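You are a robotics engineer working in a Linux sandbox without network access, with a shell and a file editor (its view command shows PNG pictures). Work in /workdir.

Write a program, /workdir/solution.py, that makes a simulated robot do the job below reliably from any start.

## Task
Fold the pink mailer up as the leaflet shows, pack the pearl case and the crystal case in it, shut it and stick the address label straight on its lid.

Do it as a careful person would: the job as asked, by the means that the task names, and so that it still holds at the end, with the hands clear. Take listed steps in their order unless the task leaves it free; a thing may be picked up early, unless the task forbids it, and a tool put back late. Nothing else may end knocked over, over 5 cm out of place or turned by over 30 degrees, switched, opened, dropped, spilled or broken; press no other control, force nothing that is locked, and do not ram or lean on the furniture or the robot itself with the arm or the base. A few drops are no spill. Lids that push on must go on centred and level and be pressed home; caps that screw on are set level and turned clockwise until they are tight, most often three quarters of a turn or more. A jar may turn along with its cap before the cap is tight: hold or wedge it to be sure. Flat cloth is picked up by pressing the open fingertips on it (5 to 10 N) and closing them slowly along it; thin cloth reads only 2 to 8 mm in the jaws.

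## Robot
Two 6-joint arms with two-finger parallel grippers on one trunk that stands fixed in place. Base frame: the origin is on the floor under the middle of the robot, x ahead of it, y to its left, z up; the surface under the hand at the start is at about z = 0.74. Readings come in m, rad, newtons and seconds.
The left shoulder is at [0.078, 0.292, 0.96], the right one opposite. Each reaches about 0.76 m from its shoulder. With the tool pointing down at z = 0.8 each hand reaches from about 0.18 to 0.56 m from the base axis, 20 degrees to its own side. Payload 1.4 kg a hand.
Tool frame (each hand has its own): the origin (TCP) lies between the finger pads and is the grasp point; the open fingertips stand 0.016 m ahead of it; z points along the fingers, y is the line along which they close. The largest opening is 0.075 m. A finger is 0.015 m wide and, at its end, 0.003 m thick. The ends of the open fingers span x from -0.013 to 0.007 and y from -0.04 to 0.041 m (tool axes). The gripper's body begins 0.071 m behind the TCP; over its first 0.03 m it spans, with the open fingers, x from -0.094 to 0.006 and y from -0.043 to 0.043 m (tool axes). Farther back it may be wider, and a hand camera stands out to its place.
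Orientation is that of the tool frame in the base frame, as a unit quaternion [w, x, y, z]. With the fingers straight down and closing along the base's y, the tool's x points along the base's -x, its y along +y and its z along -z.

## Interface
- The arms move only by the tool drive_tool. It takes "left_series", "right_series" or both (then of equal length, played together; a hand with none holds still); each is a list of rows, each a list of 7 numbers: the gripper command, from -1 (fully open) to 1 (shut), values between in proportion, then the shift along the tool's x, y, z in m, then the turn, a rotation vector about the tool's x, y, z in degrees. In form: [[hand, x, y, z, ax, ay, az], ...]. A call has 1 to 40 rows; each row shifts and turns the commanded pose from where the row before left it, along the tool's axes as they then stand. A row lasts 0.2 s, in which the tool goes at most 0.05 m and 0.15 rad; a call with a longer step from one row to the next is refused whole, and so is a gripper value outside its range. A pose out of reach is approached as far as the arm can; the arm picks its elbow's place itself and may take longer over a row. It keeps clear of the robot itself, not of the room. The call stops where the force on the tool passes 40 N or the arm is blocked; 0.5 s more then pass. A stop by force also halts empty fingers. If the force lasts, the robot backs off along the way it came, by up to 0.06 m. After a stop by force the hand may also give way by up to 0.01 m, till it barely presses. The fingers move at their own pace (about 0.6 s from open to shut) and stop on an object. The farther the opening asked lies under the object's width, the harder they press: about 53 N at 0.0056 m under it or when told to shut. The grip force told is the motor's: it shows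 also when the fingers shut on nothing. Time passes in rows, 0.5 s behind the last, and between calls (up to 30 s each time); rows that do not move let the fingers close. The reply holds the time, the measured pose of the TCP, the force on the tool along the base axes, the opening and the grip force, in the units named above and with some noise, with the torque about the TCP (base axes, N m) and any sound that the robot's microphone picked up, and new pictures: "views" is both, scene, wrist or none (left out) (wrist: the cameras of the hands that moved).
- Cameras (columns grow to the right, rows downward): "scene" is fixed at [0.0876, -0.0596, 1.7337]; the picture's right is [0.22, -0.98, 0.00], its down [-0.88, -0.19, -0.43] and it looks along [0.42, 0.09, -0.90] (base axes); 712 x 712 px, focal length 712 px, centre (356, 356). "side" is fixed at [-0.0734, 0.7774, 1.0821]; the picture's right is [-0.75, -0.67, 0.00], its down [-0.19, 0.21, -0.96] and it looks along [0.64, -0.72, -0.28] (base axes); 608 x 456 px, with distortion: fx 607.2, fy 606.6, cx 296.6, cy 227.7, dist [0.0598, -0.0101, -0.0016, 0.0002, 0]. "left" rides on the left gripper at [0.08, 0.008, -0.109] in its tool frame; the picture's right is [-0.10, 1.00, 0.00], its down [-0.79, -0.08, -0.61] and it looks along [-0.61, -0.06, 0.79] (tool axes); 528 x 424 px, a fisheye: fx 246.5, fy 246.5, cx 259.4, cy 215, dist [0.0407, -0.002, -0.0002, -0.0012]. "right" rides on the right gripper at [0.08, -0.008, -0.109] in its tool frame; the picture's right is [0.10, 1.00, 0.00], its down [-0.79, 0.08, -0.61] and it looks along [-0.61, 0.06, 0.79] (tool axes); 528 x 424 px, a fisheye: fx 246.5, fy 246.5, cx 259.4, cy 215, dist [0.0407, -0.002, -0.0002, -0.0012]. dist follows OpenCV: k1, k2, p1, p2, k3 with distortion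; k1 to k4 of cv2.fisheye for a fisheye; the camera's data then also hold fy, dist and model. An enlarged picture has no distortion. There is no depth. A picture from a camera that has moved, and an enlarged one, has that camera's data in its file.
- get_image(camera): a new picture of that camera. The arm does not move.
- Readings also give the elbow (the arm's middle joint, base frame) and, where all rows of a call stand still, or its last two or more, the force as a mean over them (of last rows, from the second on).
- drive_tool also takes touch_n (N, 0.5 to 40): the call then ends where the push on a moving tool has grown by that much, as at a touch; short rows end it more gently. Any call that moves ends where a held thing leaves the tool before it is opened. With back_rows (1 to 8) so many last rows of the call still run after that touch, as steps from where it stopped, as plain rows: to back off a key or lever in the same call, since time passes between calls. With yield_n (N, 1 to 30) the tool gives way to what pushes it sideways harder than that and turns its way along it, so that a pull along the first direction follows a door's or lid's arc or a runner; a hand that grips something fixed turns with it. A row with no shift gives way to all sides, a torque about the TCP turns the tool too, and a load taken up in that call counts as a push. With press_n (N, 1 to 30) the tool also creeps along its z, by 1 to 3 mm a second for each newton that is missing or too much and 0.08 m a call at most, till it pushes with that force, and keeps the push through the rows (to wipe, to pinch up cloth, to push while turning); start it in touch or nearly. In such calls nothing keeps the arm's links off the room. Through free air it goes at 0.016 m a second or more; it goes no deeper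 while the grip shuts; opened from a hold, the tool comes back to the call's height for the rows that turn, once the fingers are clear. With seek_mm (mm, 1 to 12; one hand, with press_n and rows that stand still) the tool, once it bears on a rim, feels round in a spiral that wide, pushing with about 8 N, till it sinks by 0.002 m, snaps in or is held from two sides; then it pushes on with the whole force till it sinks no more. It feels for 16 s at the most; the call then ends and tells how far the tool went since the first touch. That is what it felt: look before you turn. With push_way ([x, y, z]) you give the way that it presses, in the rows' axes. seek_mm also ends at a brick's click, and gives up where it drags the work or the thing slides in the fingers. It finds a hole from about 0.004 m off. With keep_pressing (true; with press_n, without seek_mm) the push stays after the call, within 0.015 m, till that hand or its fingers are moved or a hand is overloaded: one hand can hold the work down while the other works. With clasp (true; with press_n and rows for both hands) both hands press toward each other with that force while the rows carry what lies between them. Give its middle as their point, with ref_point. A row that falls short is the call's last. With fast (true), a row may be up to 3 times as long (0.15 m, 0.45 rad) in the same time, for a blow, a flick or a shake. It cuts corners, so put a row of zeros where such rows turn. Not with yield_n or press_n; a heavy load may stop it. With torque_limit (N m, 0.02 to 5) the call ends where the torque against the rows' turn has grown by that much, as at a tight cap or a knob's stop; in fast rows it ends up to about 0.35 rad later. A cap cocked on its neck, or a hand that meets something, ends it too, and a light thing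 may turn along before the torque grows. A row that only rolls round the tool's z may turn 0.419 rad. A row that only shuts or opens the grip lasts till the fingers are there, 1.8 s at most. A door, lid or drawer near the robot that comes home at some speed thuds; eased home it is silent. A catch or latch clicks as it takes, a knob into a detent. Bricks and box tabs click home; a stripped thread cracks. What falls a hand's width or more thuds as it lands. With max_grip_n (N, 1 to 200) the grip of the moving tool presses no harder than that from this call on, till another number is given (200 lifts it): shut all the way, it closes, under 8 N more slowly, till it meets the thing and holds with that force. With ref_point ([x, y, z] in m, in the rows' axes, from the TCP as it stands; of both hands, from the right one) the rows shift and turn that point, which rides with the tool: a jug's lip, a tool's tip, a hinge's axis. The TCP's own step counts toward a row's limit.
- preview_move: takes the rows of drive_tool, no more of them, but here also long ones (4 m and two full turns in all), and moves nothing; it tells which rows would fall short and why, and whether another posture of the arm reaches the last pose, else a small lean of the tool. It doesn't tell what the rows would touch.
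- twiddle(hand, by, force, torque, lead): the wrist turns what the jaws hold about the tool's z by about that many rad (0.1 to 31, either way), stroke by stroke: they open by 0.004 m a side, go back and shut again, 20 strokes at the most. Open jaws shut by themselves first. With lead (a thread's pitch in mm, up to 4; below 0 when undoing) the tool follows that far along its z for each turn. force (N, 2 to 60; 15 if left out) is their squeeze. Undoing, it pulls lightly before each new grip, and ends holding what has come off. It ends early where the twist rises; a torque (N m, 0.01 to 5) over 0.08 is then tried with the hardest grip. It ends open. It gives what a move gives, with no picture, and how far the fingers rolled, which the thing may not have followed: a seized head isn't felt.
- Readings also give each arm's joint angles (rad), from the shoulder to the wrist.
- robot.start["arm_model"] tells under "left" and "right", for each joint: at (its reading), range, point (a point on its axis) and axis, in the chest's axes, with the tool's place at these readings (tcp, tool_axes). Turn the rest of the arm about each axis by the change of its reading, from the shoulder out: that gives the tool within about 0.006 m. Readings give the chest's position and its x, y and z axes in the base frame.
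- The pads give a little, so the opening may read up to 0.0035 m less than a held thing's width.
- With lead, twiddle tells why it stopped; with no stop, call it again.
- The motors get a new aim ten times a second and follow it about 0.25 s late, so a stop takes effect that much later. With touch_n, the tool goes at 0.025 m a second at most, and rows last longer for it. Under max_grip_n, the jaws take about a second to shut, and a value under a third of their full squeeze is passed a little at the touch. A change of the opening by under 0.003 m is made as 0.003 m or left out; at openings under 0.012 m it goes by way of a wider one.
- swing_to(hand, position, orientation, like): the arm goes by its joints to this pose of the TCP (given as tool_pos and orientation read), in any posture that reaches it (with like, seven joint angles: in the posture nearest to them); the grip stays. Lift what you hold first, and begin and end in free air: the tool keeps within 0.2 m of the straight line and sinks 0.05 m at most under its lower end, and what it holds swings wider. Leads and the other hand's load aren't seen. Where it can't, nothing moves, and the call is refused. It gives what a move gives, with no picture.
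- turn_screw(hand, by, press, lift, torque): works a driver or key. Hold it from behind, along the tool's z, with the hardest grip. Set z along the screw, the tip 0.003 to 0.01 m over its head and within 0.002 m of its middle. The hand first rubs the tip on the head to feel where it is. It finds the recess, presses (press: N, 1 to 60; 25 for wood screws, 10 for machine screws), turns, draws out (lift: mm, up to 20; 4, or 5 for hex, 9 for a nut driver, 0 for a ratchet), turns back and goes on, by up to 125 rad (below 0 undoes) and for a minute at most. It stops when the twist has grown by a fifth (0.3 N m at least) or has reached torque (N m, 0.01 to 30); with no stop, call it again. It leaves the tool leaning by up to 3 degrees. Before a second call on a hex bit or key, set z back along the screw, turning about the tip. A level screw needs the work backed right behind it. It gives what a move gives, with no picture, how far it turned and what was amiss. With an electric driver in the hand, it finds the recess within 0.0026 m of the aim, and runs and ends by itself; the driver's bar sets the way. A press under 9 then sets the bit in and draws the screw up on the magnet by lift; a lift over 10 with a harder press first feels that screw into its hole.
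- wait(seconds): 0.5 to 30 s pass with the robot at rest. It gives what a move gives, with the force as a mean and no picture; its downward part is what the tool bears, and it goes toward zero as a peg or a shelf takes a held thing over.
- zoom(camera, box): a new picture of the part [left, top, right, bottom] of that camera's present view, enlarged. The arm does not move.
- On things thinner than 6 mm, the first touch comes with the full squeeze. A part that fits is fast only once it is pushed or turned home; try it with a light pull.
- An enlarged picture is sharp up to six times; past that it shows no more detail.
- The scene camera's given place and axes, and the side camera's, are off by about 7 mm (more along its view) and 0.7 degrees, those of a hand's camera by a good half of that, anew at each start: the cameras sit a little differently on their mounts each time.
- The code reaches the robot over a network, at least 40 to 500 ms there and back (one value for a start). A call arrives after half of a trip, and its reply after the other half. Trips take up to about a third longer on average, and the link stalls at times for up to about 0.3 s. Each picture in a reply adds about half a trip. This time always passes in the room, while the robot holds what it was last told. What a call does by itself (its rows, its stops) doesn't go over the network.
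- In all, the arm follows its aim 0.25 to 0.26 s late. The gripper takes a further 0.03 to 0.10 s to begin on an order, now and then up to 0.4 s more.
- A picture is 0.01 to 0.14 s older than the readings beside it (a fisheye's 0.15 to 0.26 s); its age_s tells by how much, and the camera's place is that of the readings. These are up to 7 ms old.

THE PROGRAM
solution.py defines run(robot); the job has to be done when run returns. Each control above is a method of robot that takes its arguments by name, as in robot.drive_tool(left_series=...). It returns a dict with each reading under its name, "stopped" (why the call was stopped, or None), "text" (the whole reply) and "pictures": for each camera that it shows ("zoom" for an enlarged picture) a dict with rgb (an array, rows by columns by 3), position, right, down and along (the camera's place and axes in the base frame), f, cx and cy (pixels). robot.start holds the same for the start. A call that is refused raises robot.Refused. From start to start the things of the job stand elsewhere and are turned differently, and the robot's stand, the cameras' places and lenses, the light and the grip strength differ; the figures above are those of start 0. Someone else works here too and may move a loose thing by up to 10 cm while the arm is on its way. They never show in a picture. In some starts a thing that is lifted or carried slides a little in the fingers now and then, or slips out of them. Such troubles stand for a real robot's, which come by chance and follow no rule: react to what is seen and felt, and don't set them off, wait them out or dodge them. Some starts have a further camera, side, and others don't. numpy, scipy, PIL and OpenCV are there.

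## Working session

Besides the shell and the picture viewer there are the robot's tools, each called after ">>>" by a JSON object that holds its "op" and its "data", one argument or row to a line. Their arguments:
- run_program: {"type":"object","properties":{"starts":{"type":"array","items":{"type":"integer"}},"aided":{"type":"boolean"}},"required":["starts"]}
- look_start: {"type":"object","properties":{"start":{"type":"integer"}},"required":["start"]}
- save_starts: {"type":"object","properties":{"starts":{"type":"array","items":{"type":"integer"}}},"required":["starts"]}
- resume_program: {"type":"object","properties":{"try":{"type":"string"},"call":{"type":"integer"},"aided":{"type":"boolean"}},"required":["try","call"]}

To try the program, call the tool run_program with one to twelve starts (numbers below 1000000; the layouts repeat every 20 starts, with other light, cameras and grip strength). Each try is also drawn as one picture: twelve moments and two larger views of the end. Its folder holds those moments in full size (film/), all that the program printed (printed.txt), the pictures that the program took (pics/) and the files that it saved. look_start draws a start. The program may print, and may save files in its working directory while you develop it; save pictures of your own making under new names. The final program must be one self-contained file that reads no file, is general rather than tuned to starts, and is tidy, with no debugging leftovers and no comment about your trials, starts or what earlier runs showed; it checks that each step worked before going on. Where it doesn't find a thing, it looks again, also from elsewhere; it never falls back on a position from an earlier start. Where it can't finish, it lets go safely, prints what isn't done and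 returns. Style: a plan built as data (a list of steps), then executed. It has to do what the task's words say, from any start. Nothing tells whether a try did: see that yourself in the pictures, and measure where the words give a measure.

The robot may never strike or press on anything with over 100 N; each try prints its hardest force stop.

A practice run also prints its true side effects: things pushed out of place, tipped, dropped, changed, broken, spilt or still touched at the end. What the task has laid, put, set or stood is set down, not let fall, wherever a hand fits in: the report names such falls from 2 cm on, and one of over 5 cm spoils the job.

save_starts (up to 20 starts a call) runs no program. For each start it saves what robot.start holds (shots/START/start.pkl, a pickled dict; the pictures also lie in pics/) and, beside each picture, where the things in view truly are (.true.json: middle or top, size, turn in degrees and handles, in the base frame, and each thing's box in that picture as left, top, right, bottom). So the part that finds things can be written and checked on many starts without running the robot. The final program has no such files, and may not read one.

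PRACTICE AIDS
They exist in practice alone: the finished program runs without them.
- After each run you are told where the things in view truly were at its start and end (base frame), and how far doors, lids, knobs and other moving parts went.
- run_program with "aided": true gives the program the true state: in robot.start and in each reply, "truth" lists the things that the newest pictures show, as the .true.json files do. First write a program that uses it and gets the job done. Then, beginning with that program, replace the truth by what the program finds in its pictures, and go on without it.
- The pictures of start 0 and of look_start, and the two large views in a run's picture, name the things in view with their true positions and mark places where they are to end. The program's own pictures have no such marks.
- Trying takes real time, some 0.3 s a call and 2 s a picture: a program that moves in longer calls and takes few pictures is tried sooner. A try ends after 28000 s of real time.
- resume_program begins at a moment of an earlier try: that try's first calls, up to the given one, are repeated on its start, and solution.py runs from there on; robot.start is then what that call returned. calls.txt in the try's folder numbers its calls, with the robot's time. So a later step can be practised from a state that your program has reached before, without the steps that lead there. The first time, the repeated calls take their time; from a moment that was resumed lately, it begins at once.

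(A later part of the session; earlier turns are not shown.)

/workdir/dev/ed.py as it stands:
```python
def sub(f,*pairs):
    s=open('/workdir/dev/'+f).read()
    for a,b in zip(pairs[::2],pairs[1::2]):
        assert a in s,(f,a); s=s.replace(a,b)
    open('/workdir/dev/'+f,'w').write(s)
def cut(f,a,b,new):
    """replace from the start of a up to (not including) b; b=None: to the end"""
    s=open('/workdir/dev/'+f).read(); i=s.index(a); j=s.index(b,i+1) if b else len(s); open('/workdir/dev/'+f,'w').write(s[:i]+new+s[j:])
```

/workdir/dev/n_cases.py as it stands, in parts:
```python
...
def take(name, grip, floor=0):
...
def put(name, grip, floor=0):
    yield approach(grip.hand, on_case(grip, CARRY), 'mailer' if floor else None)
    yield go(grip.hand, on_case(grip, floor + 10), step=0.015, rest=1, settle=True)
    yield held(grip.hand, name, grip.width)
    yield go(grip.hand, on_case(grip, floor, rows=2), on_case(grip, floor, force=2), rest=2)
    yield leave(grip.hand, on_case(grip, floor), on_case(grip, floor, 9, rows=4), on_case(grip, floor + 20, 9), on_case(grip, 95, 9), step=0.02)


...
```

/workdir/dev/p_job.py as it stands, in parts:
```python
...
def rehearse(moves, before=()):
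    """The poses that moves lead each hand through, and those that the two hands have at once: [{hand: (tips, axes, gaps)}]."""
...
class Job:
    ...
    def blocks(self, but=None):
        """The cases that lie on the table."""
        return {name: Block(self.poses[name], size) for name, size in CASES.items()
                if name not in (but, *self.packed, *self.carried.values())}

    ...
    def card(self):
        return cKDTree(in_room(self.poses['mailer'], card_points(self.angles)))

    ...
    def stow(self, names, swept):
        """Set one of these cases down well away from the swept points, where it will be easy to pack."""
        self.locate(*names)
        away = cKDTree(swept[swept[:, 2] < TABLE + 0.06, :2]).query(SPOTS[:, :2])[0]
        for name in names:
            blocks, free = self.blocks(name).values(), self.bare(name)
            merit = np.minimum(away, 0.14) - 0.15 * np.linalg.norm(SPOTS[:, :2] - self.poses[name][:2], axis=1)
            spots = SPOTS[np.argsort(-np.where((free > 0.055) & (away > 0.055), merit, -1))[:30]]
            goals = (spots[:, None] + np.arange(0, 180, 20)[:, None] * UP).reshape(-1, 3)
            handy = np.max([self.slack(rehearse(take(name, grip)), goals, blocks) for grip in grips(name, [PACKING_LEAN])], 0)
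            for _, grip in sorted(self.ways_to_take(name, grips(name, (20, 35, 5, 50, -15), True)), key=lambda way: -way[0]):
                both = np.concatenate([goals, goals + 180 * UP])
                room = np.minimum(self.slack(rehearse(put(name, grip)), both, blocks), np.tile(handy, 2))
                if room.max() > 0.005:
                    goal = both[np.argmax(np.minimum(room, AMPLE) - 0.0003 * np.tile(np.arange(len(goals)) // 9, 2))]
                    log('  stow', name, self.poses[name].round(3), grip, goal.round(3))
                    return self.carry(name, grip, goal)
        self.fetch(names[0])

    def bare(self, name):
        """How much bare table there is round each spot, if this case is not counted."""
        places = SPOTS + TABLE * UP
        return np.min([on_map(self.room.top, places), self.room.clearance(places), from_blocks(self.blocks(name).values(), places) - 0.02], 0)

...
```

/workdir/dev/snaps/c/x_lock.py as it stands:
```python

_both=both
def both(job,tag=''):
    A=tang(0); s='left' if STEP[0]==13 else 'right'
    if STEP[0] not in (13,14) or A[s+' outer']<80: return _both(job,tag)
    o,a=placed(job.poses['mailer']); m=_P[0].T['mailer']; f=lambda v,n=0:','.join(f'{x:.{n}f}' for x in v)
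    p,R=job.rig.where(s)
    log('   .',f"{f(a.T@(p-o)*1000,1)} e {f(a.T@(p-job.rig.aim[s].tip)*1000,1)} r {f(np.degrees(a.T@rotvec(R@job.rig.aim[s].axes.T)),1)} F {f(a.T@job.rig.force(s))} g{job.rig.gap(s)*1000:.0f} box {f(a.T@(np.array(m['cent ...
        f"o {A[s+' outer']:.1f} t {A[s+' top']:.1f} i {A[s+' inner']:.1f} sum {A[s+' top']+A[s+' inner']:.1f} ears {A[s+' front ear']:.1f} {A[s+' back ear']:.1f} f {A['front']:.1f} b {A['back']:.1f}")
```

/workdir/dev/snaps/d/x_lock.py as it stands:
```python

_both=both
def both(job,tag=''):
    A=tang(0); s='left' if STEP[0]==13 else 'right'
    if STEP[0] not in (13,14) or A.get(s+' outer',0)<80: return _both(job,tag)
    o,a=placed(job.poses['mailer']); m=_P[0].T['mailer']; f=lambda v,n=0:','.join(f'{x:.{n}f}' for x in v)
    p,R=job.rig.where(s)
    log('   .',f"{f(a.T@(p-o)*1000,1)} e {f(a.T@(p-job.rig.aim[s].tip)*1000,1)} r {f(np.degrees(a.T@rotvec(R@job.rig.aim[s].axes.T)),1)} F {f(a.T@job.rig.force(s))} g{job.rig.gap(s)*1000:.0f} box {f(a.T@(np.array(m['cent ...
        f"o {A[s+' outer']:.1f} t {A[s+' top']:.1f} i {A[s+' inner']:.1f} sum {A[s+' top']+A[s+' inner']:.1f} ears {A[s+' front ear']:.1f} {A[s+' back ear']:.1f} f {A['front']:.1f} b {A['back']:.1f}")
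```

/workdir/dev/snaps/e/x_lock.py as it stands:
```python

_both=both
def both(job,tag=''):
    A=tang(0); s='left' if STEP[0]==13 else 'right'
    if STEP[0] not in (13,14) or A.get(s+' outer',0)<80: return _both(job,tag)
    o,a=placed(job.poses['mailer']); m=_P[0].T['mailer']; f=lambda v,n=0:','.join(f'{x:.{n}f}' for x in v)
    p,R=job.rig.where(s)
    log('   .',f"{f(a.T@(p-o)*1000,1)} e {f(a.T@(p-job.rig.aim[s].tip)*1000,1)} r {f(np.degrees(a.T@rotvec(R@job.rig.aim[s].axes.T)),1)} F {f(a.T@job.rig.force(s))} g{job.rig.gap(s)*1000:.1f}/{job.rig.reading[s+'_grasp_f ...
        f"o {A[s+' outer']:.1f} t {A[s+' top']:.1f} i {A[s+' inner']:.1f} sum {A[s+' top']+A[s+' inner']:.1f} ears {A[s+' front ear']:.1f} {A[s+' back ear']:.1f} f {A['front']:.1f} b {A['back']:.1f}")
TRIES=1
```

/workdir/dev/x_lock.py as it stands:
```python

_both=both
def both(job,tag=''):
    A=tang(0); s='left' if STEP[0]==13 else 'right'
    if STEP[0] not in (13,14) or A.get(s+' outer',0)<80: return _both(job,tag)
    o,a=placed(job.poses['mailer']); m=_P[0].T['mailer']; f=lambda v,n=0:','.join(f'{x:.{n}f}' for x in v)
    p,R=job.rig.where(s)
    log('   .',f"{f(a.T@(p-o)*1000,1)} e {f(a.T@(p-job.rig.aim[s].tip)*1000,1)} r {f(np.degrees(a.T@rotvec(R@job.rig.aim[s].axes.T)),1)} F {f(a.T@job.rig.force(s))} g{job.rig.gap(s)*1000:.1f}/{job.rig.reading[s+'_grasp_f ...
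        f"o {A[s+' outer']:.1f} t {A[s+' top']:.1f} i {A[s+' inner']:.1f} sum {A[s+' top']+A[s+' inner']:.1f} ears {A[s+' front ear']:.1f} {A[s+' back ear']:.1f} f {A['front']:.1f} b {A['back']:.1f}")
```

View /workdir/view/m.png

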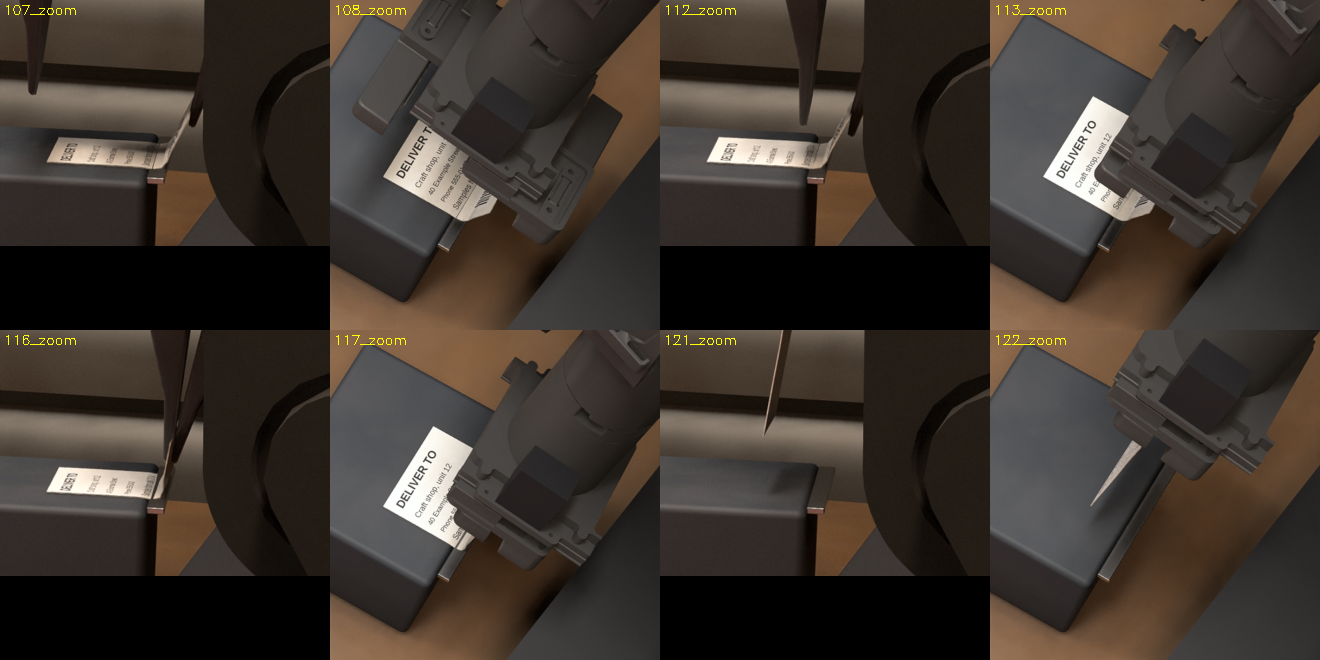

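```bash
cd /workdir/dev; cat bld dry dryall; ./snap f; ./bld x_lock.py; (time ./dryall) 2>&1 | tail -50
```

```text
#!/usr/bin/env python3
"""bld [-r RUN STEP] [-s STOP] extra.py ... : build dev solution from parts ([a-x]_*.py) + extras; prints the resume call"""
import sys,glob,os,pickle,base64,zlib,py_compile,re
os.chdir('/workdir/dev'); a=sys.argv[1:]; res='None'; stop=99
while a and a[0] in('-r','-s'):
    if a[0]=='-r':
        run=glob.glob('/workdir/runs/'+a[1]+'*')[0]; raw=open(f'{run}/ck_{int(a[2]):02d}.pkl','rb').read(); res=repr(base64.b64encode(zlib.compress(raw)).decode())
        print('resume: try',os.path.basename(run),'call',pickle.loads(raw)[2]); a=a[3:]
    else: stop=int(a[1]); a=a[2:]
parts=[f for f in sorted(glob.glob('[a-s]_*.py'))]
src=''.join(open(f).read() for f in parts+['y_dev.py']+a)+f'\nSTOP={stop}\nRESUME={res}\n'
compile(src,'solution.py','exec'); open('/workdir/solution.py','w').write(src); print('built',len(src))
#!/usr/bin/env python3
"""dry [-v] layouts..: run solution.py against a mock robot that tracks perfectly (log in /tmp/dryN/log.txt)"""
import re,sys,os,pickle,copy,json,glob,numpy as np,zlib,base64,time
from scipy.spatial.transform import Rotation as Ro
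class M:
    class Refused(Exception): pass
    def __init__(s):
        s.start=dict(S); s.r={k:v for k,v in S.items() if k!='pictures'}; s.width=None
        if G['RESUME']: s.r.update(pickle.loads(zlib.decompress(base64.b64decode(G['RESUME'])))[0]['rig']['reading'])
        else: s.start['truth']=[t for f in glob.glob(f'/workdir/shots/{L}/pics/*.true.json') for t in json.load(open(f))['things']]
    def rep(s,**k): return dict(s.r,text='',stopped=None,**k)
    def drive_tool(s,**k):
        for h in('left','right'):
            if h+'_series' not in k: continue
            w,x,y,z=s.r[h+'_orientation']; R=Ro.from_quat([x,y,z,w]).as_matrix(); p=np.array(s.r[h+'_tool_pos'])
            assert len(k[h+'_series'])<=40
            for row in k[h+'_series']:
                assert np.linalg.norm(row[1:4])<=0.05 and np.linalg.norm(row[4:])<=8.59,row
                p=p+R@row[1:4]; R=R@Ro.from_rotvec(row[4:],degrees=True).as_matrix()
            x,y,z,w=Ro.from_matrix(R).as_quat(); s.r[h+'_orientation']=[w,x,y,z]; s.r[h+'_tool_pos']=list(p); s.r[h+'_finger_gap']=(1-row[0])*0.0375
        return s.rep(pictures={})
    def get_image(s,camera): return s.rep(pictures={camera:S['pictures'][camera]})
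    def zoom(s,camera,box): return s.rep(pictures={'zoom':S['pictures'][camera]})
    def swing_to(s,hand,position,orientation,like=None): s.r[hand+'_orientation']=orientation; s.r[hand+'_tool_pos']=position; return s.rep()
    def wait(s,seconds): return s.rep()
    def preview_move(s,**k): return s.rep()
def survey(job):
    g=type('g',(),G); job.poses['mailer']=g.tpose('mailer'); l=g.tpose('address label'); job.poses['label']=l
    for n in g.CASES: job.poses[n]=g.tpose(n)
    job.room=g.Room(list(job.rig.lenses.values()),job.poses['mailer'],g.Block(l+0.0428*g.heading(l[2]+90),(0.12,0.118,0.075)))
    job.rig.travel({h:job.rig.direct(h,job.lookout(h)) for h in g.HANDS})
def look(s,bent=None): s.angles.update(bent or {}); return s.close_views()
src=open('/workdir/solution.py').read()
for L in [int(a) for a in sys.argv[1:] if a!='-v'] or [15]:
    os.makedirs(f'/tmp/dry{L}',exist_ok=True); os.chdir(f'/tmp/dry{L}'); os.system('rm -f ./*')
    G={'__name__':'sol','DRY':True}; exec(compile(src,'solution.py','exec'),G); S=pickle.load(open(f'/workdir/shots/{L}/start.pkl','rb'))
    G['PLAN'][:2]=[('m',lambda j:0),('s',survey)]; G['Job'].holds=G['Job'].expect=lambda *a,**k:1; G['Job'].look=look; G['Job'].hold=lambda s,seconds:setattr(s.rig,'clicks',s.rig.clicks+2*(G['STEP'][0] in(13,14))); G['Job'].locate=lambda s,*a,**k:list(s.look_round()); G['Job'].glance=G['borne_out']=lambda *a,**k:0; G['label_on_lid']=lambda j:np.array([20,2.5]); t0=time.time()
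    G['run'](M()); t=open('log.txt').read(); out=[]
    for l in t.split('\n'):
        w=l.split()
        if '=== step' in l: st=w[3]
        elif '  room ' in l: p=np.array(l.split('->')[1].split('rating')[0].strip(' []').split(),float); out.append(f'{st}:{p[0]*100:.0f},{p[1]*100:.0f},{p[2]:.0f}r{w[-1]}')
        elif '  drag ' in l and 'case' in l: out.append('F'+w[2][0])
        elif 'TROUBLE' in l: out.append(f'T{st}('+l.split('TROUBLE')[1][:50]+')')
        elif '  pinch' in l: out.append('P'+re.sub('[^-0-9,]|^.*?=','',l).replace(',,',',')+l.split("'")[1][0])
        elif 'note way' in l: out.append(f'W{st}{w[3]}{w[4]}')
        elif '  stow ' in l: out.append('S'+w[2][0])
    print(L,' '.join(out),f'{time.time()-t0:.0f}s',t[t.index('Traceback'):][:300].strip() if 'Traceback' in t else 'ok')
#!/bin/bash
(./dry 0 1 2 3 4 5 6 7 8 9 > /tmp/a.txt 2>&1 &  ./dry 10 11 12 13 14 15 16 17 18 19 > /tmp/b.txt 2>&1; wait); cat /tmp/a.txt /tmp/b.txt | sed 's/Traceback.*in run//' | cut -c1-260
built 129799
0 2:42,2,-90r14 3:39,0,-90r14 4:31,0,-90r14 10:34,0,-90r14 13:38,0,-90r14 P373,1,35,00005r 23:37,0,-90r14 40s ok
1 2:30,-6,-90r14 2:30,-6,-90r14 4:29,-2,-102r14 5:32,-6,-90r14 10:34,-6,-90r14 P380,1,35,00005r 21:40,0,-90r14 23:37,0,-90r14 40s ok
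2 2:28,-8,-102r10 Sp W2l-24 2:28,-8,-102r14 3:30,-6,-90r14 3:30,-6,-90r14 4:27,-4,-72r14 5:32,-6,-90r14 10:34,-6,-90r14 13:43,-14,-102r14 17:43,0,-90r14 W17l-19 W17l-19 W18l-27 W18l-19 W19l-5 20:40,-2,-90r14 W20l-1 P435,1,13,00005r 23:37,0,-90r14 56s ok
3 2:37,0,-90r14 2:34,0,-90r14 3:32,0,-90r14 10:34,0,-90r14 13:38,0,-90r14 P373,1,35,00005r 23:37,0,-90r14 42s ok
4 2:35,0,-90r14 Sp 2:35,0,-90r14 6:33,-2,-90r14 10:37,6,-96r14 Sc 10:34,6,-90r14 13:38,0,-90r14 14:42,6,-90r14 19:42,0,-90r14 20:40,0,-90r14 P445,1,9,-15-0007249596141090398r 23:37,0,-90r14 60s ok
5 3:31,0,-90r14 8:33,0,-90r14 13:36,-2,-90r14 14:40,4,-102r14 Sp Sp Sp Sp Sp T16( the pearl case is not in the mailer) Sp Sp Sp Sp Sp T16( the pearl case is not in the mailer) Sp Sp Sp Sp Sp T16( the pearl case is not in the mailer) Sp Sp Sp Sp Sp T16( the pea
6 2:32,-2,-90r14 2:33,0,-90r14 4:31,0,-90r14 8:33,0,-90r14 13:37,-4,-90r14 Sc P410,1,35,00005r 23:37,0,-90r14 39s ok
7 3:30,-12,-90r14 4:30,0,-90r10 Sp 4:30,0,-90r10 Sc 4:30,0,-90r14 4:30,0,-90r14 5:31,0,-84r14 8:32,0,-90r9 10:31,0,-78r12 11:31,0,-102r12 12:31,0,-84r14 13:38,0,-90r14 P459,-1,35,00005r 21:39,0,-72r14 67s ok
8 3:34,0,-90r14 6:31,0,-90r14 8:33,0,-90r14 13:38,0,-90r14 P364,1,35,00005r 23:37,0,-90r14 35s ok
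9 2:30,0,-90r14 5:32,0,-90r14 10:32,4,-84r8 11:32,0,-102r14 12:32,0,-90r14 13:35,-2,-90r14 14:35,8,-90r14 Sc Sp 20:35,0,-90r14 P476,1,35,200005r 21:40,0,-90r10 23:37,0,-90r14 58s ok
10 2:30,-4,-90r14 4:28,-2,-96r14 5:31,-6,-84r14 8:33,-4,-90r14 13:35,-10,-90r14 14:36,0,-72r14 Sc P421,-1,35,200005r 47s ok
11 3:30,4,-90r10 Sp 3:31,4,-90r14 6:31,0,-90r14 7:32,4,-90r14 10:32,10,-78r10 Sc 10:32,10,-78r14 11:33,0,-96r14 13:37,0,-90r12 14:37,14,-90r14 19:37,0,-90r14 P454,-1,35,00005r 21:39,0,-72r14 63s ok
12 2:30,0,-90r14 5:31,0,-84r14 8:32,2,-90r9 10:32,2,-78r14 11:32,2,-102r14 12:31,0,-84r14 13:39,-4,-90r13 14:36,8,-90r14 Sp 20:36,0,-90r14 P448,-1,35,00005r 21:39,0,-72r14 57s ok
13 4:31,0,-90r14 8:36,0,-96r13 13:38,0,-90r14 P355,-1,35,00005r 21:39,0,-72r14 32s ok
14 3:39,0,-90r14 4:31,0,-90r14 8:35,0,-90r14 P362,1,35,00005r 21:40,0,-90r14 23:37,0,-90r14 31s ok
15 4:33,2,-90r14 6:31,0,-90r14 8:33,0,-90r14 13:38,0,-90r14 P364,-1,35,00005r 21:39,0,-72r14 34s ok
16 4:33,2,-90r14 6:31,0,-90r14 8:33,0,-90r14 13:35,-2,-90r14 P364,1,35,00005r 21:40,0,-90r14 23:37,0,-90r14 37s ok
17 2:30,0,-90r14 3:30,0,-90r14 5:32,0,-90r14 10:32,0,-78r12 11:32,0,-102r13 12:32,0,-90r14 13:38,-4,-84r14 14:38,10,-90r14 Fp 19:38,0,-90r14 P443,1,35,00005r 23:37,0,-90r14 59s ok
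18 3:31,0,-90r10 Sp 3:31,0,-90r14 7:31,0,-96r14 8:33,0,-90r14 13:37,-2,-84r10 Sc P426,1,35,00005r 23:37,0,-90r14 38s ok
19 2:30,0,-90r14 5:32,0,-90r14 10:34,0,-90r14 13:36,-2,-90r14 P364,1,35,00005r 21:40,0,-90r14 23:37,0,-90r14 37s ok

real	8m16.645s
user	13m51.687s
sys	1m23.815s
```

```bash
cd /workdir/dev; grep -n -E "step (15|16)|pack|stow" /tmp/dry5/log.txt | head -12 | cut -c1-220; echo; grep -E "note way|=== step (13|17|18|19|20)|room" /tmp/dry2/log.txt | cut -c1-200 | tail -32; cat g_room.py; cat y_dev.py
```

```text
141:[217] === step 15 pack the crystal case cpu 259
142:[229]   pack crystal case 0.014 Grip(hand='left', body=0, lean=35, width=np.float64(46.0))
150:[254] === step 16 pack the pearl case cpu 259
151:[266]   pack pearl case 0 None
152:[278]   stow pearl case [   0.498    0.19  -151.   ] Grip(hand='left', body=180, lean=5, width=np.float64(42.0)) [ 0.525  0.25  60.   ]
160:[303]   pack pearl case 0 None
161:[315]   stow pearl case [ 0.525  0.25  60.   ] Grip(hand='left', body=180, lean=5, width=np.float64(42.0)) [ 0.525  0.25  60.   ]
169:[340]   pack pearl case 0 None
170:[352]   stow pearl case [ 0.525  0.25  60.   ] Grip(hand='left', body=180, lean=5, width=np.float64(42.0)) [ 0.525  0.25  60.   ]
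178:[377]   pack pearl case 0 None
179:[389]   stow pearl case [ 0.525  0.25  60.   ] Grip(hand='left', body=180, lean=5, width=np.float64(42.0)) [ 0.525  0.25  60.   ]
187:[414]   pack pearl case 0 None

[3]   room [   0.278   -0.149 -158.   ] -> [   0.28   -0.08 -102.  ] rating 10
[25]   note way l -24 at 32/61 ends 28 21 b63
[28]   room [   0.278   -0.149 -158.   ] -> [   0.28   -0.08 -102.  ] rating 14
[47]   room [   0.275   -0.114 -132.154] -> [  0.3   -0.06 -90.  ] rating 14
[56]   room [   0.29    -0.075 -102.646] -> [  0.3   -0.06 -90.  ] rating 14
[75]   room [  0.3   -0.06 -90.  ] -> [  0.27  -0.04 -72.  ] rating 14
[94]   room [  0.27  -0.04 -72.  ] -> [  0.32  -0.06 -90.  ] rating 14
[156]   room [  0.32  -0.06 -90.  ] -> [  0.34  -0.06 -90.  ] rating 14
[206] === step 13 lock the left side wall cpu 112
[206]   room [  0.34  -0.06 -90.  ] -> [   0.43   -0.14 -102.  ] rating 14
[342] === step 17 fold the right wing cpu 119
[342]   room [   0.43   -0.14 -102.  ] -> [  0.43   0.   -90.  ] rating 14
[353]   note way l -19 at 33/36 ends 11 35 b19
[363]   note way l -19 at 1/36 ends 7 -14 b19
[366] === step 18 fold the left wing cpu 122
[369]   note way l -27 at 33/37 ends 9 35 b19
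[374]   note way l -19 at 1/35 ends 9 -14 b19
[379] === step 19 fold the tuck flap cpu 123
[379]   note way l -5 at 13/16 ends 21 12 b11
[392] === step 20 shut the lid cpu 124
[392]   room [  0.43  -0.   -90.  ] -> [  0.4   -0.02 -90.  ] rating 14
[392]   note way l -1 at 26/28 ends 14 12 b25
[457]   room [  0.4   -0.02 -90.  ] -> [  0.37   0.   -90.  ] rating 14


# ---------------------------------------------------------------- the room that the hands have

Block = namedtuple('Block', 'pose size foot', defaults=(0.0,))
BEAM = [Block((0.085, 0, 0), (0.17, 0.86, 0.085), 0.06), Block((0.0, 0, 0), (0.18, 0.3, 0.6))] + [
    Block((0.078, y, 0), (0.09, 0.1, 0.15), 0.14) for y in (-0.292, 0.292)]
HULL = np.array(  # balls that fill the hand: x, y, z from the fingertips' middle, radius (mm), and which finger they ride on
    [(85, 0, -134, 20, 0), (40, 0, -138, 9, 0), (-43, 0, -125, 30, 0), (-43, 0, -190, 34, 0)]
    + [(x, side * 35, z, 15, 0) for side in (-1, 1) for x, z in ((-3, -98), (-44, -98), (-84, -93))]
    + [(x, side * y, z, r, side) for side in (-1, 1) for x, y, z, r in (
        (1, 1, -4, 5), (1, 3, -24, 7), (-20, 3, -24, 6), (-2, 7, -48, 11), (-44, 7, -52, 10), (-4, 8, -76, 14), (-82, 8, -78, 15))], float)
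BALLS = HULL[:, 3] / 1000
FINGERTIPS = HULL[:, 2] > -10
LEAN_BACK = 0.45    # how far things on the table lean away from the robot per m of height; the leaflet does so by more


def hull(tips, axes, gaps):
    """The middles of the hand's balls."""
    local = HULL[:, :3] / 1000 + np.asarray(gaps)[..., None, None] / 2 * HULL[:, 4:] * Y
    return tips[..., None, :] + local @ np.swapaxes(axes, -1, -2)


def apart(arms, poses):
    """How far the two hands and wrists are from each other at these poses: {hand: (tips, axes, gaps)}."""
    balls = []
    for hand, (tips, axes, gaps) in poses.items():
        (_, _, joint, wrist, _), _ = arms[hand].chain(arms[hand].posture(tips, axes))
        motor = unit(np.cross(wrist - joint, np.cross(UP, wrist - arms[hand].foot)))
        balls.append(np.concatenate([hull(tips, axes, gaps), np.stack([joint, wrist, wrist + 0.07 * motor], -2)], -2))
    radii = np.r_[BALLS, 0.038, 0.036, 0.036]
    gaps = np.linalg.norm(balls[0][..., None, :] - balls[1][..., None, :, :], axis=-1) - radii[:, None] - radii
    return np.nan_to_num(gaps, nan=1.0).min((-1, -2))


def from_blocks(blocks, points):
    """How far points are from the nearest of these upright blocks; negative inside."""
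    least = np.full(points.shape[:-1], 1.0)
    for pose, size, foot in blocks:
        origin, axes = placed(pose)
        out = np.abs((points - origin) @ axes - (foot + size[2] / 2) * UP) - np.array(size) / 2
        least = np.minimum(least, np.linalg.norm(np.maximum(out, 0), axis=-1) + np.minimum(out.max(-1), 0))
    return least


def depth_in(mask):
    """How far each cell of the map lies inside the mask; negative outside."""
    return (distance_transform_edt(mask) - distance_transform_edt(~mask)) * CELL


def on_map(chart, points):
    return map_coordinates(chart, np.moveaxis(points[..., :2] - GRID[0, 0, :2], -1, 0) / CELL, order=1, mode='nearest')


def disc(radius):
    return cv2.getStructuringElement(cv2.MORPH_ELLIPSE, (2 * int(radius / CELL) + 1,) * 2)


class Room:
    """A map of the bare table top, and the things on it that must not be touched."""

    def __init__(self, views, mailer, feeder):
        self.feeder = feeder
        bare = np.any([view.from_above(view.colours.wood) > 0.5 for view in views], 0).astype(np.uint8)
        bare = cv2.morphologyEx(bare, cv2.MORPH_OPEN, disc(0.005))
        corners = (in_room(mailer, np.c_[OUTLINE, 0 * OUTLINE[:, 0]]) - GRID[0, 0])[:, 1::-1] / CELL
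        blank = cv2.fillPoly(np.zeros_like(bare), [corners.round().astype(np.int32)], 1)
        _, parts = cv2.connectedComponents(bare | cv2.dilate(blank, disc(0.005)) | (from_blocks([feeder], GRID) < 0.02))
        top = cv2.morphologyEx((parts == parts[blank > 0][0]).astype(np.uint8), cv2.MORPH_CLOSE, disc(0.045)) > 0
        self.top = depth_in(top)
        self.open = depth_in(top | (GRID[..., 0] < 0.3))

    def clearance(self, points):
        """How far points are from the feeder, from the robot's body and from whatever else stands on the table."""
        footing = points - LEAN_BACK * (points[..., 2:] - TABLE) * unit(points * [1, 1, 0])
        return np.minimum(from_blocks(BEAM + [self.feeder], points), np.maximum(on_map(self.open, points), on_map(self.open, footing)))

# ================================================================ dev harness
import pickle, os, traceback, sys, base64, zlib, time
np.set_printoptions(precision=4,suppress=True,linewidth=220)
_LOG=[None]; _P=[None]; DRY=globals().get('DRY'); VERB=[1]
def log(*a):
    if _LOG[0] is None: _LOG[0]=open('log.txt','a')
    print(f'[{_P[0].n if _P[0] else 0}]',*a,file=_LOG[0],flush=True)
def pname(n): return n.replace('pink mailer ','').replace(' wall top',' top').replace(' wall','').replace('lid wing','wing').replace(' flap','').replace('pink ','')
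class Proxy:
    def __init__(s,r,n=0): s.r=r; s.n=n; s.start=r.start; s.Refused=r.Refused; s.T={}; s.seen={}; s.eat(r.start)
    def eat(s,rep):
        for t in rep.get('truth',[]): s.T[pname(t['name'])]=t; s.seen[pname(t['name'])]=s.n
    def __getattr__(s,k):
        f=getattr(s.r,k)
        def g(**kw):
            s.n+=1; rep=f(**kw); s.eat(rep)
            extra=[l for l in rep['text'].split('\n') if l and not l.startswith(('left_','right_','time','chest','left joints','right joints','stops so far'))]
            if k=='drive_tool' and (extra or rep['stopped']): log('  !!',str(extra)[:200])
            return rep
        return g
def short(n): return ''.join(w[0] for w in n.split()) if n!='tuck' else 'tk'
def tpose(n): t=_P[0].T[n]; return np.array([*t['centre'][:2],t['yaw']],float)
def tang(since): return {n:t['now'] for n,t in _P[0].T.items() if 'now' in t and _P[0].seen[n]>=since}
def fa(A): return ' '.join(f'{short(n)}={a:.0f}' for n,a in sorted(A.items()) if abs(a)>1.5)
def both(job,tag=''):
    if 'mailer' not in job.poses: return
    o,a=placed(job.poses['mailer']); m=_P[0].T.get('mailer'); out=[]; f=lambda v,n=0:','.join(f'{x:.{n}f}' for x in v)
    for h in [h for h in job.busy if job.busy[h]]:
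        p,R=job.rig.where(h); out.append(f"{h[0].upper()} {f(a.T@(p-o)*1000)} e {f(a.T@(p-job.rig.aim[h].tip)*1000)} F {f(a.T@job.rig.force(h),1)} g{job.rig.gap(h)*1000:.0f}")
    ap=apart(job.rig.arms,{h:job.rig.aim[h][:3] for h in HANDS})
    log('    .',tag,' | '.join(out),f'apart {ap*1000:.0f}' if ap<0.03 else '','|',m and f"box {f(a.T@(np.array(m['centre'])-o)*1000)} {wrap(m['yaw']-job.poses['mailer'][2]):.0f} t{m['tilt']}",fa({n:a for n,a in tang(_P[0].n-1).items() if abs(a-SHOWN.get(n,0))>1.5 and not SHOWN.update({n:a})}))
_go=Job.go; SHOWN={}
def go_(s,h,aims,**k):
    try: _go(s,h,aims,**k)
    finally: both(s,h[0])
Job.go=go_
_see=Rig.see
def see_(s,name,*a,**k):
    v=_see(s,name,*a,**k)
    if v: v.call=_P[0].n; v.name=name
    return v
Rig.see=see_
def meta(v): return {k:x for k,x in v.__dict__.items() if k in('position','axes','focal','centre','model','dist','size','call','name')}
def record(kind,job,views,**more):
    A=tang(min([v.call for v in views]+[_P[0].n]))
    pickle.dump(dict(kind=kind,views=[meta(v) for v in views],pose=job.poses['mailer'],angles=dict(job.angles),tangles=A,truth={n:t for n,t in _P[0].T.items() if 'now' not in t},busy=list(job.busy),step=STEP[0],**more),open('looks.pkl','ab')); return A
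def terr(n,p,per=360):
    n={'label':'address label'}.get(n,n)
    if n not in _P[0].T or p is None: return '?'
    e=p-tpose(n); return f'{e[0]*1000:.0f},{e[1]*1000:.0f},{wrap(e[2],per):.1f}'
def log_look(s,views,bent,pose,A,q):
    T=record('look',s,views,bent=bent); d=pose-s.poses['mailer']
    log('  look',f'{pose[0]*1000:.0f},{pose[1]*1000:.0f},{pose[2]:.0f} d{d[0]*1000:.0f},{d[1]*1000:.0f},{d[2]:.0f} e{terr("mailer",pose)} q{q:.2f}',' '.join(f"{short(n)}={A[n]:.0f}"+(f"/{T[n]:.0f}" if abs(A[n]-T.get(n,A[n]))>2.5 else '') for n in A if n in bent or abs(A[n]-T.get(n,A[n]))>4 or abs(A[n]-s.angles[n])>6))
def log_glance(s,h,name,view,shift,q):
    record('glance',s,[view],name=name,at=s.poses[name],tip=s.rig.aim[h].tip)
    log('  g'+h[0].upper(),','.join(f'{x:.1f}' for x in placed(s.poses[name])[1].T@shift*1000),f'q{q:.2f}')
def log_locate(s,views,name,pose,q):
    record('locate',s,views,name=name); log('  at',name[:5],f'n{len(views)} e{terr(name,pose,360 if name=="label" else 180)} q{q:.2f}')
def log_case(s,views,name,fit):
    record('case',s,views,name=name,at=fit[0]); o,a=placed(s.poses['mailer']); p=a.T@(placed(fit[0])[0]-o)*1000
    log('  in',name[:5],f'{p[0]:.0f},{p[1]:.0f},{wrap(fit[0][2]-s.poses["mailer"][2],180):.1f} e{terr(name,fit[0],180)} q{fit[1]:.2f}')
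def log_way(h,room,best):
    if room.min()<min(0.002,room[0]-0.002,room[-1]-0.002): log('  note way',h[0],f'{room.min()*1000:.0f} at {room.argmin()}/{len(room)} ends {room[0]*1000:.0f} {room[-1]*1000:.0f} b{best}')
def dump(job,i):
    r=job.rig.robot; job.rig.robot=None
    d=job.__dict__|{'pinch':job.pinch and tuple(job.pinch),'busy':{h:tuple(a) for h,a in job.busy.items()},'room':job.room and {k:(tuple(v) if k=='feeder' else (v*1000).clip(-120,120).round().astype(np.int8)) for k,v in job.room.__dict__.items()},'rig':job.rig.__dict__|{'barred':0,'arms':{h:a.__dict__ for h,a in job.rig.arms.items()},'aim':{h:tuple(a) for h,a in job.rig.aim.items()},'lenses':{k:{a:b for a,b in v.__dict__.items() if a!='colours'}|{'rgb':None} for k,v in job.rig.lenses.items()}}}
    pickle.dump((d,i,r.n,r.T),open(f'ck_{i:02d}.pkl','wb')); job.rig.robot=r
def make(cls,d): o=cls.__new__(cls); o.__dict__.update(d); return o
def restore(d,robot):
    job=make(Job,d);  job.kept=d.get('kept','left' if d['busy'] else None); job.pinch=job.pinch and Pinch(*job.pinch); job.rig=make(Rig,d['rig']|{'barred':{h:[] for h in HANDS}}); job.rig.arms={h:make(Arm,{'shoulder':a['foot']}|a) for h,a in d['rig']['arms'].items()}; job.rig.robot=robot
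    job.rig.aim={h:Aim(*a) for h,a in job.rig.aim.items()}; job.busy={h:Aim(*a) for h,a in job.busy.items()}; job.rig.lenses={k:make(View,v) for k,v in job.rig.lenses.items()}
    job.room=d['room'] and make(Room,{k:(Block(*v) if k=='feeder' else v/1000.) for k,v in d['room'].items()}); return job
STEP=[0]
def run(robot):
    first=0
    if RESUME:
        d,first,n,T=pickle.loads(zlib.decompress(base64.b64decode(RESUME))); _P[0]=robot=Proxy(robot,n); robot.seen=dict.fromkeys(T,0)|robot.seen; robot.T=T|robot.T; job=restore(d,robot)
    else:
        _P[0]=robot=Proxy(robot); job=Job(robot)
    try:
        for i,(name,fn,*args) in enumerate(PLAN):
            if i<first: continue
            if i>=STOP: break
            STEP[0]=i; log('=== step',i,name,f'cpu {time.process_time():.0f}'); ok=not attempt(job,fn,*args)
            if not ok: log('GIVEN UP'); attempt(job,let_go); return
            dump(job,i+1)
        log('END OK')
    except Exception:
        t=traceback.format_exc().split('\n'); log('Traceback',' < '.join(l.strip()[18:].split(', ',1)[-1] for l in t[::-1] if l.startswith('  File'))[:190],t[-2])
```

```bash
cd /workdir/dev; python3 - <<'E'
import sys; sys.path.insert(0,'/workdir/dev')
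from ed import *
sub('p_job.py',
"blocks, free = self.blocks(name).values(), self.bare(name)","blocks, card, free = self.blocks(name).values(), self.card(), self.bare(name)",
"rehearse(take(name, grip)), goals, blocks) for grip","rehearse(take(name, grip)), goals, blocks, card) for grip",
"rehearse(put(name, grip)), both, blocks), np.tile","rehearse(put(name, grip)), both, blocks, card), np.tile")
E
./bld x_lock.py; ./dry 5
```

```text
built 129830
5 3:31,0,-90r14 8:33,0,-90r14 13:36,-2,-90r14 14:40,4,-102r14 Sp 18:40,0,-90r14 P411,1,35,00005r 23:37,0,-90r14 42s ok
```

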